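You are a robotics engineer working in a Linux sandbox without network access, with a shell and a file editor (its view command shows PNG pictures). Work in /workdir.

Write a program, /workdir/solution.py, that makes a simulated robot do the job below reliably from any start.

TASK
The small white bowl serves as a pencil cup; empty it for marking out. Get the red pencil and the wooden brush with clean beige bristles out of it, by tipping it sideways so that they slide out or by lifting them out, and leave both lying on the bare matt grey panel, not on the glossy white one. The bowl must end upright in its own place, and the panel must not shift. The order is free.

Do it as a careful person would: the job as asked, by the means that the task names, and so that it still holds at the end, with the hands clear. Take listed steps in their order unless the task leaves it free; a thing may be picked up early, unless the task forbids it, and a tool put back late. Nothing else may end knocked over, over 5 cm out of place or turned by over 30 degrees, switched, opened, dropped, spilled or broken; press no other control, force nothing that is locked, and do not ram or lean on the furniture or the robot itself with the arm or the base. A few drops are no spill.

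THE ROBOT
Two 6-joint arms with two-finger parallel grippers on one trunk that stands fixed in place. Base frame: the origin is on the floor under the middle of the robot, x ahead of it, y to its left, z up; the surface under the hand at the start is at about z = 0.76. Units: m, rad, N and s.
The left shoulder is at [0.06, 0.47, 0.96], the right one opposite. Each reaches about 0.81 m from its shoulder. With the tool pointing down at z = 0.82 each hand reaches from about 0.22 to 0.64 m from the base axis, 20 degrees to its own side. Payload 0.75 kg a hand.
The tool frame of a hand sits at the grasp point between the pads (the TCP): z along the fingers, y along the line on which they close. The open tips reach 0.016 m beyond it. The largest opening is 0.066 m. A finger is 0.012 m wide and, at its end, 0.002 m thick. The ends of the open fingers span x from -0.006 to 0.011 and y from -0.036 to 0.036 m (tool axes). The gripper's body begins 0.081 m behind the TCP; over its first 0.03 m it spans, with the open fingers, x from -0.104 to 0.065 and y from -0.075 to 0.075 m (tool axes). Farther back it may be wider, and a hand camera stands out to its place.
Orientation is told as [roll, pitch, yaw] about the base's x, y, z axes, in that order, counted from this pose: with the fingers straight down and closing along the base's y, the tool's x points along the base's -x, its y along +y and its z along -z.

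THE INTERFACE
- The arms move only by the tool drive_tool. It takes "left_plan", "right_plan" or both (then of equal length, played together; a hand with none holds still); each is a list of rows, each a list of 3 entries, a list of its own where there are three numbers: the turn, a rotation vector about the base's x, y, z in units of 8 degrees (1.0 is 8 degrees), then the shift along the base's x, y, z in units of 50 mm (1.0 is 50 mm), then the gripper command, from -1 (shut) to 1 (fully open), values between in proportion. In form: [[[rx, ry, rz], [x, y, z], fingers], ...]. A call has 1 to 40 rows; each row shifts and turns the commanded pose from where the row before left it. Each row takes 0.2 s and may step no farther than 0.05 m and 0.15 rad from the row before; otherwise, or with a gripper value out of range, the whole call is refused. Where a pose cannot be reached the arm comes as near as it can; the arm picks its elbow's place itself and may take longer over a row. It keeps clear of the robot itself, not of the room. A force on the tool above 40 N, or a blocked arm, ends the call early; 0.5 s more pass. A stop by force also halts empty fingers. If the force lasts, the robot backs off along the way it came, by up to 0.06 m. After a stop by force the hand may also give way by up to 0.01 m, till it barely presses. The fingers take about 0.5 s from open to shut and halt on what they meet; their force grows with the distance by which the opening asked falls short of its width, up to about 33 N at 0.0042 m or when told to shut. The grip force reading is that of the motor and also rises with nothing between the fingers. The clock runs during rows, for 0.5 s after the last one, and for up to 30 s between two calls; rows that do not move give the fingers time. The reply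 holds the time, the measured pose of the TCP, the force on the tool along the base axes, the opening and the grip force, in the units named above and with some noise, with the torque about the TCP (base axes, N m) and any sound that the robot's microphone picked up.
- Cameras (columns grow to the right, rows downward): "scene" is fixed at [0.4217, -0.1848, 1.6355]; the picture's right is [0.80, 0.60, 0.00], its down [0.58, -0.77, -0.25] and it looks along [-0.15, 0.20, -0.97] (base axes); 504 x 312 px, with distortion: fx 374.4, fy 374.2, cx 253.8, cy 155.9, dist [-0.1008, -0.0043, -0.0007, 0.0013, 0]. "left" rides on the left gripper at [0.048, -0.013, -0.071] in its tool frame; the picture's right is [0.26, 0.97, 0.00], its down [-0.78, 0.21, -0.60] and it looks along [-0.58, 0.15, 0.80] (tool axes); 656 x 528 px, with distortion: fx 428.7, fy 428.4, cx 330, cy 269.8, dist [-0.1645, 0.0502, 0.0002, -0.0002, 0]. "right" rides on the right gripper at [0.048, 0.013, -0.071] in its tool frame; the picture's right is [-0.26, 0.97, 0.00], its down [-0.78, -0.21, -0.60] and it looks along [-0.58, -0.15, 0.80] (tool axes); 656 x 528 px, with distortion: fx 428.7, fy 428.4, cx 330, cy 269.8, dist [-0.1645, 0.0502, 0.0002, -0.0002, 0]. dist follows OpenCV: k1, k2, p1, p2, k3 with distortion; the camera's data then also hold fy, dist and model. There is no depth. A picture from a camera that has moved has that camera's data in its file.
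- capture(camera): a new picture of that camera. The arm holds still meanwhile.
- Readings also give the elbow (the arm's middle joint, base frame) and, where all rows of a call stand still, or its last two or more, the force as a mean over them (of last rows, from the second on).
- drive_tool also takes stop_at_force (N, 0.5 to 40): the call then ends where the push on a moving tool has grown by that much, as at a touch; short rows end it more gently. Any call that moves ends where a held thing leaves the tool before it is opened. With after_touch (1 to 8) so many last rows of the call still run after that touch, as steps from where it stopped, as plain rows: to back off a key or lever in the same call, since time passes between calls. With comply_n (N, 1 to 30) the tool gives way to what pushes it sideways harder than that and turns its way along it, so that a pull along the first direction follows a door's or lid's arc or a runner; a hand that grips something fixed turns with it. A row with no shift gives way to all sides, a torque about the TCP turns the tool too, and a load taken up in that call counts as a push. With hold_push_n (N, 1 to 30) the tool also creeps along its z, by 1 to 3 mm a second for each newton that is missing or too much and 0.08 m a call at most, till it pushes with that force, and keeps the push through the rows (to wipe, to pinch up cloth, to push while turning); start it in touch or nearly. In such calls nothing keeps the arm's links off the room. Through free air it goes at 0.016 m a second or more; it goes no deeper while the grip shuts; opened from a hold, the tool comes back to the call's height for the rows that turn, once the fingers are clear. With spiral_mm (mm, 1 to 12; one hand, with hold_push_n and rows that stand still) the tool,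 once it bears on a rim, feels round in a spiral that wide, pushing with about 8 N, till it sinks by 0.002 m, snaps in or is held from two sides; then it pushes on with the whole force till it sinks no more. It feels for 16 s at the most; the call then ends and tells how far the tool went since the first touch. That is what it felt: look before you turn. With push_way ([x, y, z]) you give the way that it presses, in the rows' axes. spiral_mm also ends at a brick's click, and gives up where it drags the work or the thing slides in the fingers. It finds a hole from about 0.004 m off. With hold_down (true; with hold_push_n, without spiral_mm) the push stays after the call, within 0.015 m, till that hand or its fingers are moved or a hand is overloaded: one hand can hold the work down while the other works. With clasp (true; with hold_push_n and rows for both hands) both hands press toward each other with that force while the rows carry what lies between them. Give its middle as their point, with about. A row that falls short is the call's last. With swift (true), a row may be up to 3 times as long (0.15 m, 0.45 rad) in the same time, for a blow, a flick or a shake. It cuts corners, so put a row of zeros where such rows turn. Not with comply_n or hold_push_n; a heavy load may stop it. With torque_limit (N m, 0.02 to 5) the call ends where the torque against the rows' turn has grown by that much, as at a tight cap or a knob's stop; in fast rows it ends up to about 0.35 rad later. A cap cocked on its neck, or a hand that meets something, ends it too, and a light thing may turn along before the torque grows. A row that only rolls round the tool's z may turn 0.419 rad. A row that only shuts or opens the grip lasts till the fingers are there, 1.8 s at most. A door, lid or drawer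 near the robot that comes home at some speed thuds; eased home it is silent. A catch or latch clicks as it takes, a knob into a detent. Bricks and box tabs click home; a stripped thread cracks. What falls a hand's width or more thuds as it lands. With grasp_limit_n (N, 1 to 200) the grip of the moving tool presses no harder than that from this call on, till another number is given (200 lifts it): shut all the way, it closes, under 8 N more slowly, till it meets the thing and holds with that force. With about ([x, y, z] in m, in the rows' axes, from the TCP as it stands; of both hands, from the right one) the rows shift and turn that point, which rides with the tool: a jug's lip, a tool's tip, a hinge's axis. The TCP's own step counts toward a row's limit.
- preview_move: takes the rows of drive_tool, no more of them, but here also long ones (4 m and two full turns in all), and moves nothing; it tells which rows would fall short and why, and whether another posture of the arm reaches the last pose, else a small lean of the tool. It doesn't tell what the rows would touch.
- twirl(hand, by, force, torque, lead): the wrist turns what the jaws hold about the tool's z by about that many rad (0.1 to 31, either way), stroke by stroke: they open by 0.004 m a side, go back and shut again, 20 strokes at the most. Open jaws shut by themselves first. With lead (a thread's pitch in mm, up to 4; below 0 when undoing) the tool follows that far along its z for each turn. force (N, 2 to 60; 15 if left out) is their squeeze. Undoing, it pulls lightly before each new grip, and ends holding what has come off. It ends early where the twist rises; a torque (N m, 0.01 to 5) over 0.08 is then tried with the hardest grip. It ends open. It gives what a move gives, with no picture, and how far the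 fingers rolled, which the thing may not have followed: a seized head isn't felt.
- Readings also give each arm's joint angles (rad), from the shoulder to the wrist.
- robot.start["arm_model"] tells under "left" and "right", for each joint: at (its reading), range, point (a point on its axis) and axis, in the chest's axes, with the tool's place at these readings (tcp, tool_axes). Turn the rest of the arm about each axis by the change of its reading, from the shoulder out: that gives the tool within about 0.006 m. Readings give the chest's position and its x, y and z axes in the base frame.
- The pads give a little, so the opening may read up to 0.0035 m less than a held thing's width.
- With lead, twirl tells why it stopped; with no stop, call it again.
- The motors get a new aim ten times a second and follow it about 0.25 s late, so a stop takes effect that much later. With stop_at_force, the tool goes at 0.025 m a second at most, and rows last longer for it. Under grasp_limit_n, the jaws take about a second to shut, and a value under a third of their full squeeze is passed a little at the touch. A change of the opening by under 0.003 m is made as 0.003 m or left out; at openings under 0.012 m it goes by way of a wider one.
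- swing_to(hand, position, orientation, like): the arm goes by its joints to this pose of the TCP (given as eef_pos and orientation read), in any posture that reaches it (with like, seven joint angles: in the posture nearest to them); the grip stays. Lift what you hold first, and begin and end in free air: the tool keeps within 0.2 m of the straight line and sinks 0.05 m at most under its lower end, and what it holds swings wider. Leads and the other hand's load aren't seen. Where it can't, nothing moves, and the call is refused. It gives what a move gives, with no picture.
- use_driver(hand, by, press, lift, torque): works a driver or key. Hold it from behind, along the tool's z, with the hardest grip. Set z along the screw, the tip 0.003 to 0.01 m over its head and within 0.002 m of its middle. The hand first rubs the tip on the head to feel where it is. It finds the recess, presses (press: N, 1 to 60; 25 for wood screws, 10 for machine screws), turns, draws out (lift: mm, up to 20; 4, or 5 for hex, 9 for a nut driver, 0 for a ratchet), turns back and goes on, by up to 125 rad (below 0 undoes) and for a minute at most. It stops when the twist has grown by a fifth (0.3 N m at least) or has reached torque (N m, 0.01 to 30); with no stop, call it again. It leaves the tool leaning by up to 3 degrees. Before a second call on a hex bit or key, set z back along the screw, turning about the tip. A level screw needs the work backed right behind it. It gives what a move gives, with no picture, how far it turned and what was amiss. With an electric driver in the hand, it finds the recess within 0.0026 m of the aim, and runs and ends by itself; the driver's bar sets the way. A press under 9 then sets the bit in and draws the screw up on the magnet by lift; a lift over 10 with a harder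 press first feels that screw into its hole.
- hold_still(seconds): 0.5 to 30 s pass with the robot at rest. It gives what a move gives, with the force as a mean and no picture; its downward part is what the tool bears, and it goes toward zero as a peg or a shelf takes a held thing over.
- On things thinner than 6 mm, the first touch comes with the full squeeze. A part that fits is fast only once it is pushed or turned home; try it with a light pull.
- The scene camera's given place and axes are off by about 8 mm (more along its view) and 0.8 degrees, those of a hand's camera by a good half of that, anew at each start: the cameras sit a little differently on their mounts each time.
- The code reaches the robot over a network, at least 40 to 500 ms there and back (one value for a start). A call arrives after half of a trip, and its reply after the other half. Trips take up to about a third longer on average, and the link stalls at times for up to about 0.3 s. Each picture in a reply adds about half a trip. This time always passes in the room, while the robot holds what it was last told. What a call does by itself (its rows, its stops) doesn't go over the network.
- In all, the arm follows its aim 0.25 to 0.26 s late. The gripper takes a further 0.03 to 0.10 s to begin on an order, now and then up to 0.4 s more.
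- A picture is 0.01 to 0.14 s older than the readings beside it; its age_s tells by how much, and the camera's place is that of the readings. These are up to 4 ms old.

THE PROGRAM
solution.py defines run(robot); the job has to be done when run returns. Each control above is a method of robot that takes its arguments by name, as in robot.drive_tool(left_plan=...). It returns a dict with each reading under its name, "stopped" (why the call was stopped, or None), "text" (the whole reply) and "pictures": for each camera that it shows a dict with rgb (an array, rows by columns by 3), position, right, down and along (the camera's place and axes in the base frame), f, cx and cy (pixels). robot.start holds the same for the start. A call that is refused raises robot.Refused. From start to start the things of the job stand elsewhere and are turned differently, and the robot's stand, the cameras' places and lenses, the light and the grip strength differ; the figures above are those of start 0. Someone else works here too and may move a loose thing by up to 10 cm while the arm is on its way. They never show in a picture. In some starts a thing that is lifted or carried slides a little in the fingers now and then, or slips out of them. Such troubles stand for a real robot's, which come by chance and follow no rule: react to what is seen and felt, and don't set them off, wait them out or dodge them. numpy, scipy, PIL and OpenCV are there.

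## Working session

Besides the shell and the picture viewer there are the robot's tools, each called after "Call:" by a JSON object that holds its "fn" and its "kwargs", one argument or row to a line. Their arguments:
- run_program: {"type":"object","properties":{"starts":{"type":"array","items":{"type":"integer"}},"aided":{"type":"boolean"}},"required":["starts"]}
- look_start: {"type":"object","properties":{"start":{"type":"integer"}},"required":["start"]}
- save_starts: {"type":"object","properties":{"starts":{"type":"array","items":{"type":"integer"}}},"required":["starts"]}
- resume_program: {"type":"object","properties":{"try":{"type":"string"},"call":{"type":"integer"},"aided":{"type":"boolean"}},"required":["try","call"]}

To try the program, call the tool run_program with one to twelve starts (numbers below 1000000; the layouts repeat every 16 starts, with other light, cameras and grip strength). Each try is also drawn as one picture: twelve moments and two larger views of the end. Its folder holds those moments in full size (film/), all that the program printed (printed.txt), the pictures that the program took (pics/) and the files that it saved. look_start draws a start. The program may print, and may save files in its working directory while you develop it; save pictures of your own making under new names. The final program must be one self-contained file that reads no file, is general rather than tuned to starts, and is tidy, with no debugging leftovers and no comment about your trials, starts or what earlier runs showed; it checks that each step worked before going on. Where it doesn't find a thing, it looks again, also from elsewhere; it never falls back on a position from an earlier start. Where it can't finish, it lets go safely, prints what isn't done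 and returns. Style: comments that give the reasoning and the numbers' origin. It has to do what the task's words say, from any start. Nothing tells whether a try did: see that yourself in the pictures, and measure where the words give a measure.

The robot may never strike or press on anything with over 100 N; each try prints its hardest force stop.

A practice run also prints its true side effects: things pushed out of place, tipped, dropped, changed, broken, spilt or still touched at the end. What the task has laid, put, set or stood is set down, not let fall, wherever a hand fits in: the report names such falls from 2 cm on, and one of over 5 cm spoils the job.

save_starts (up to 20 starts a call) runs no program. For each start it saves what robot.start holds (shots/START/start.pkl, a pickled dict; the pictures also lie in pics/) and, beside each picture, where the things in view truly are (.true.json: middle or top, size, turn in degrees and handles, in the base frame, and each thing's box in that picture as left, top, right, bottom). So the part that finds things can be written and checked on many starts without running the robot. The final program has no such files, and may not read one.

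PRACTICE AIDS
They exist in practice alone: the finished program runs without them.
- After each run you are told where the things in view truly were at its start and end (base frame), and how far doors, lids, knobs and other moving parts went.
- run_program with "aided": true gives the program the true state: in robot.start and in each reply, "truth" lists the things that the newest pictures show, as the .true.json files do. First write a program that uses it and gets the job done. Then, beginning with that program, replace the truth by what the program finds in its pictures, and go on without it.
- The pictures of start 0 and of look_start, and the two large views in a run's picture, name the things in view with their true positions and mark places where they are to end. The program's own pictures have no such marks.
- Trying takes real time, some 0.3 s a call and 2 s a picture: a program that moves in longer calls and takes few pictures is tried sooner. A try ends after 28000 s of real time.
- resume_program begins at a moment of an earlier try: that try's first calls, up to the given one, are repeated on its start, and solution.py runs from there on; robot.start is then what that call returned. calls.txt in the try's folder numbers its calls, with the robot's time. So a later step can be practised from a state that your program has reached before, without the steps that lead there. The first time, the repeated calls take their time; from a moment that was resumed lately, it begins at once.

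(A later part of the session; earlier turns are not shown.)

View /workdir/view/slips55.png

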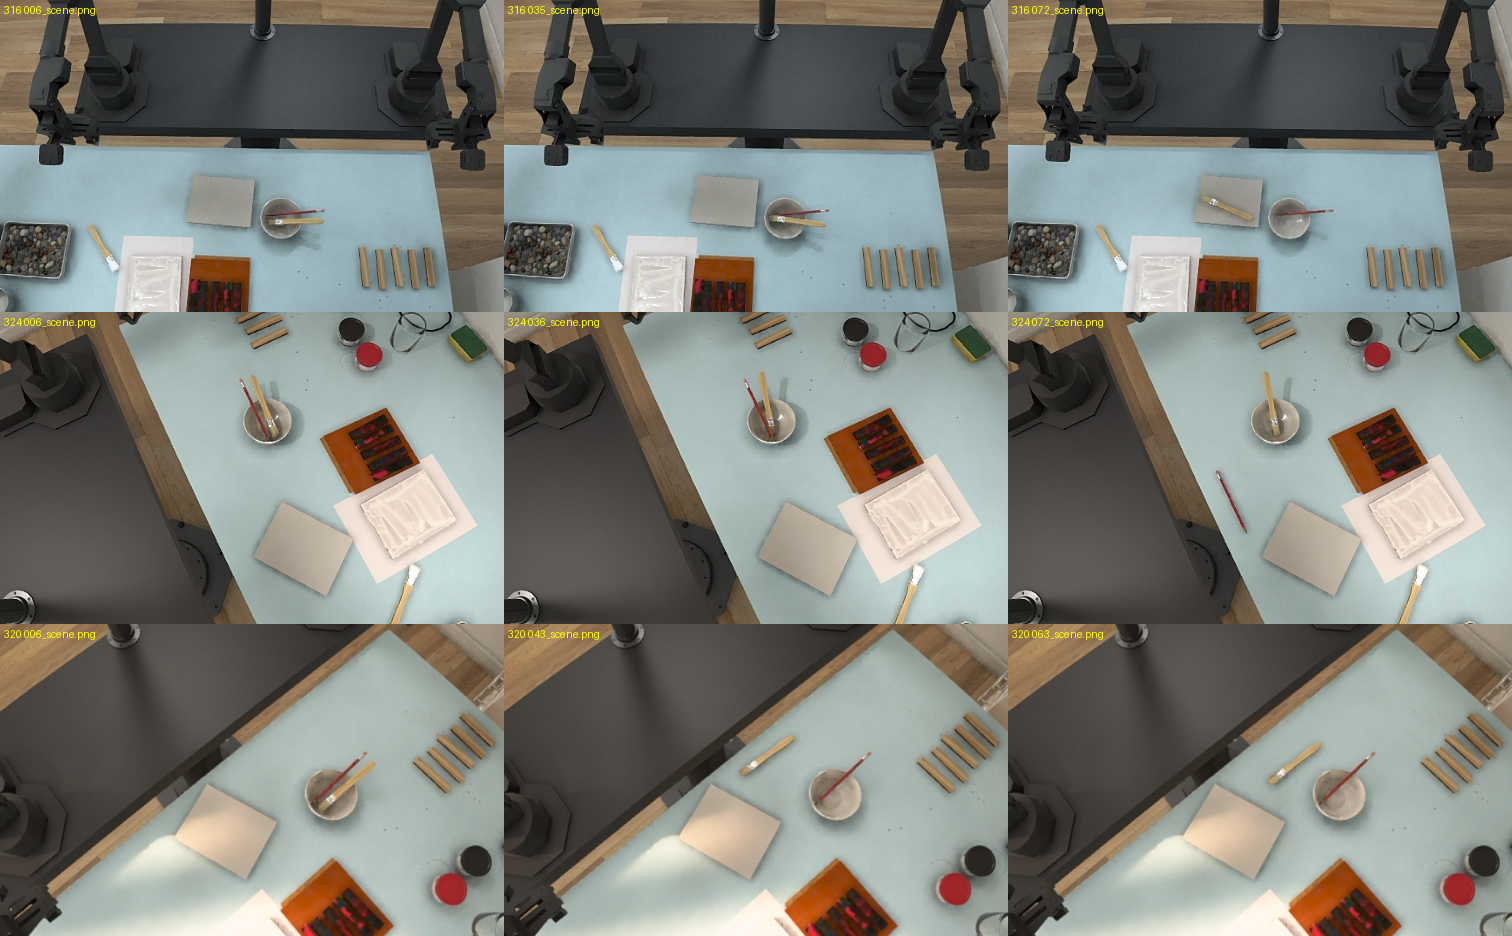

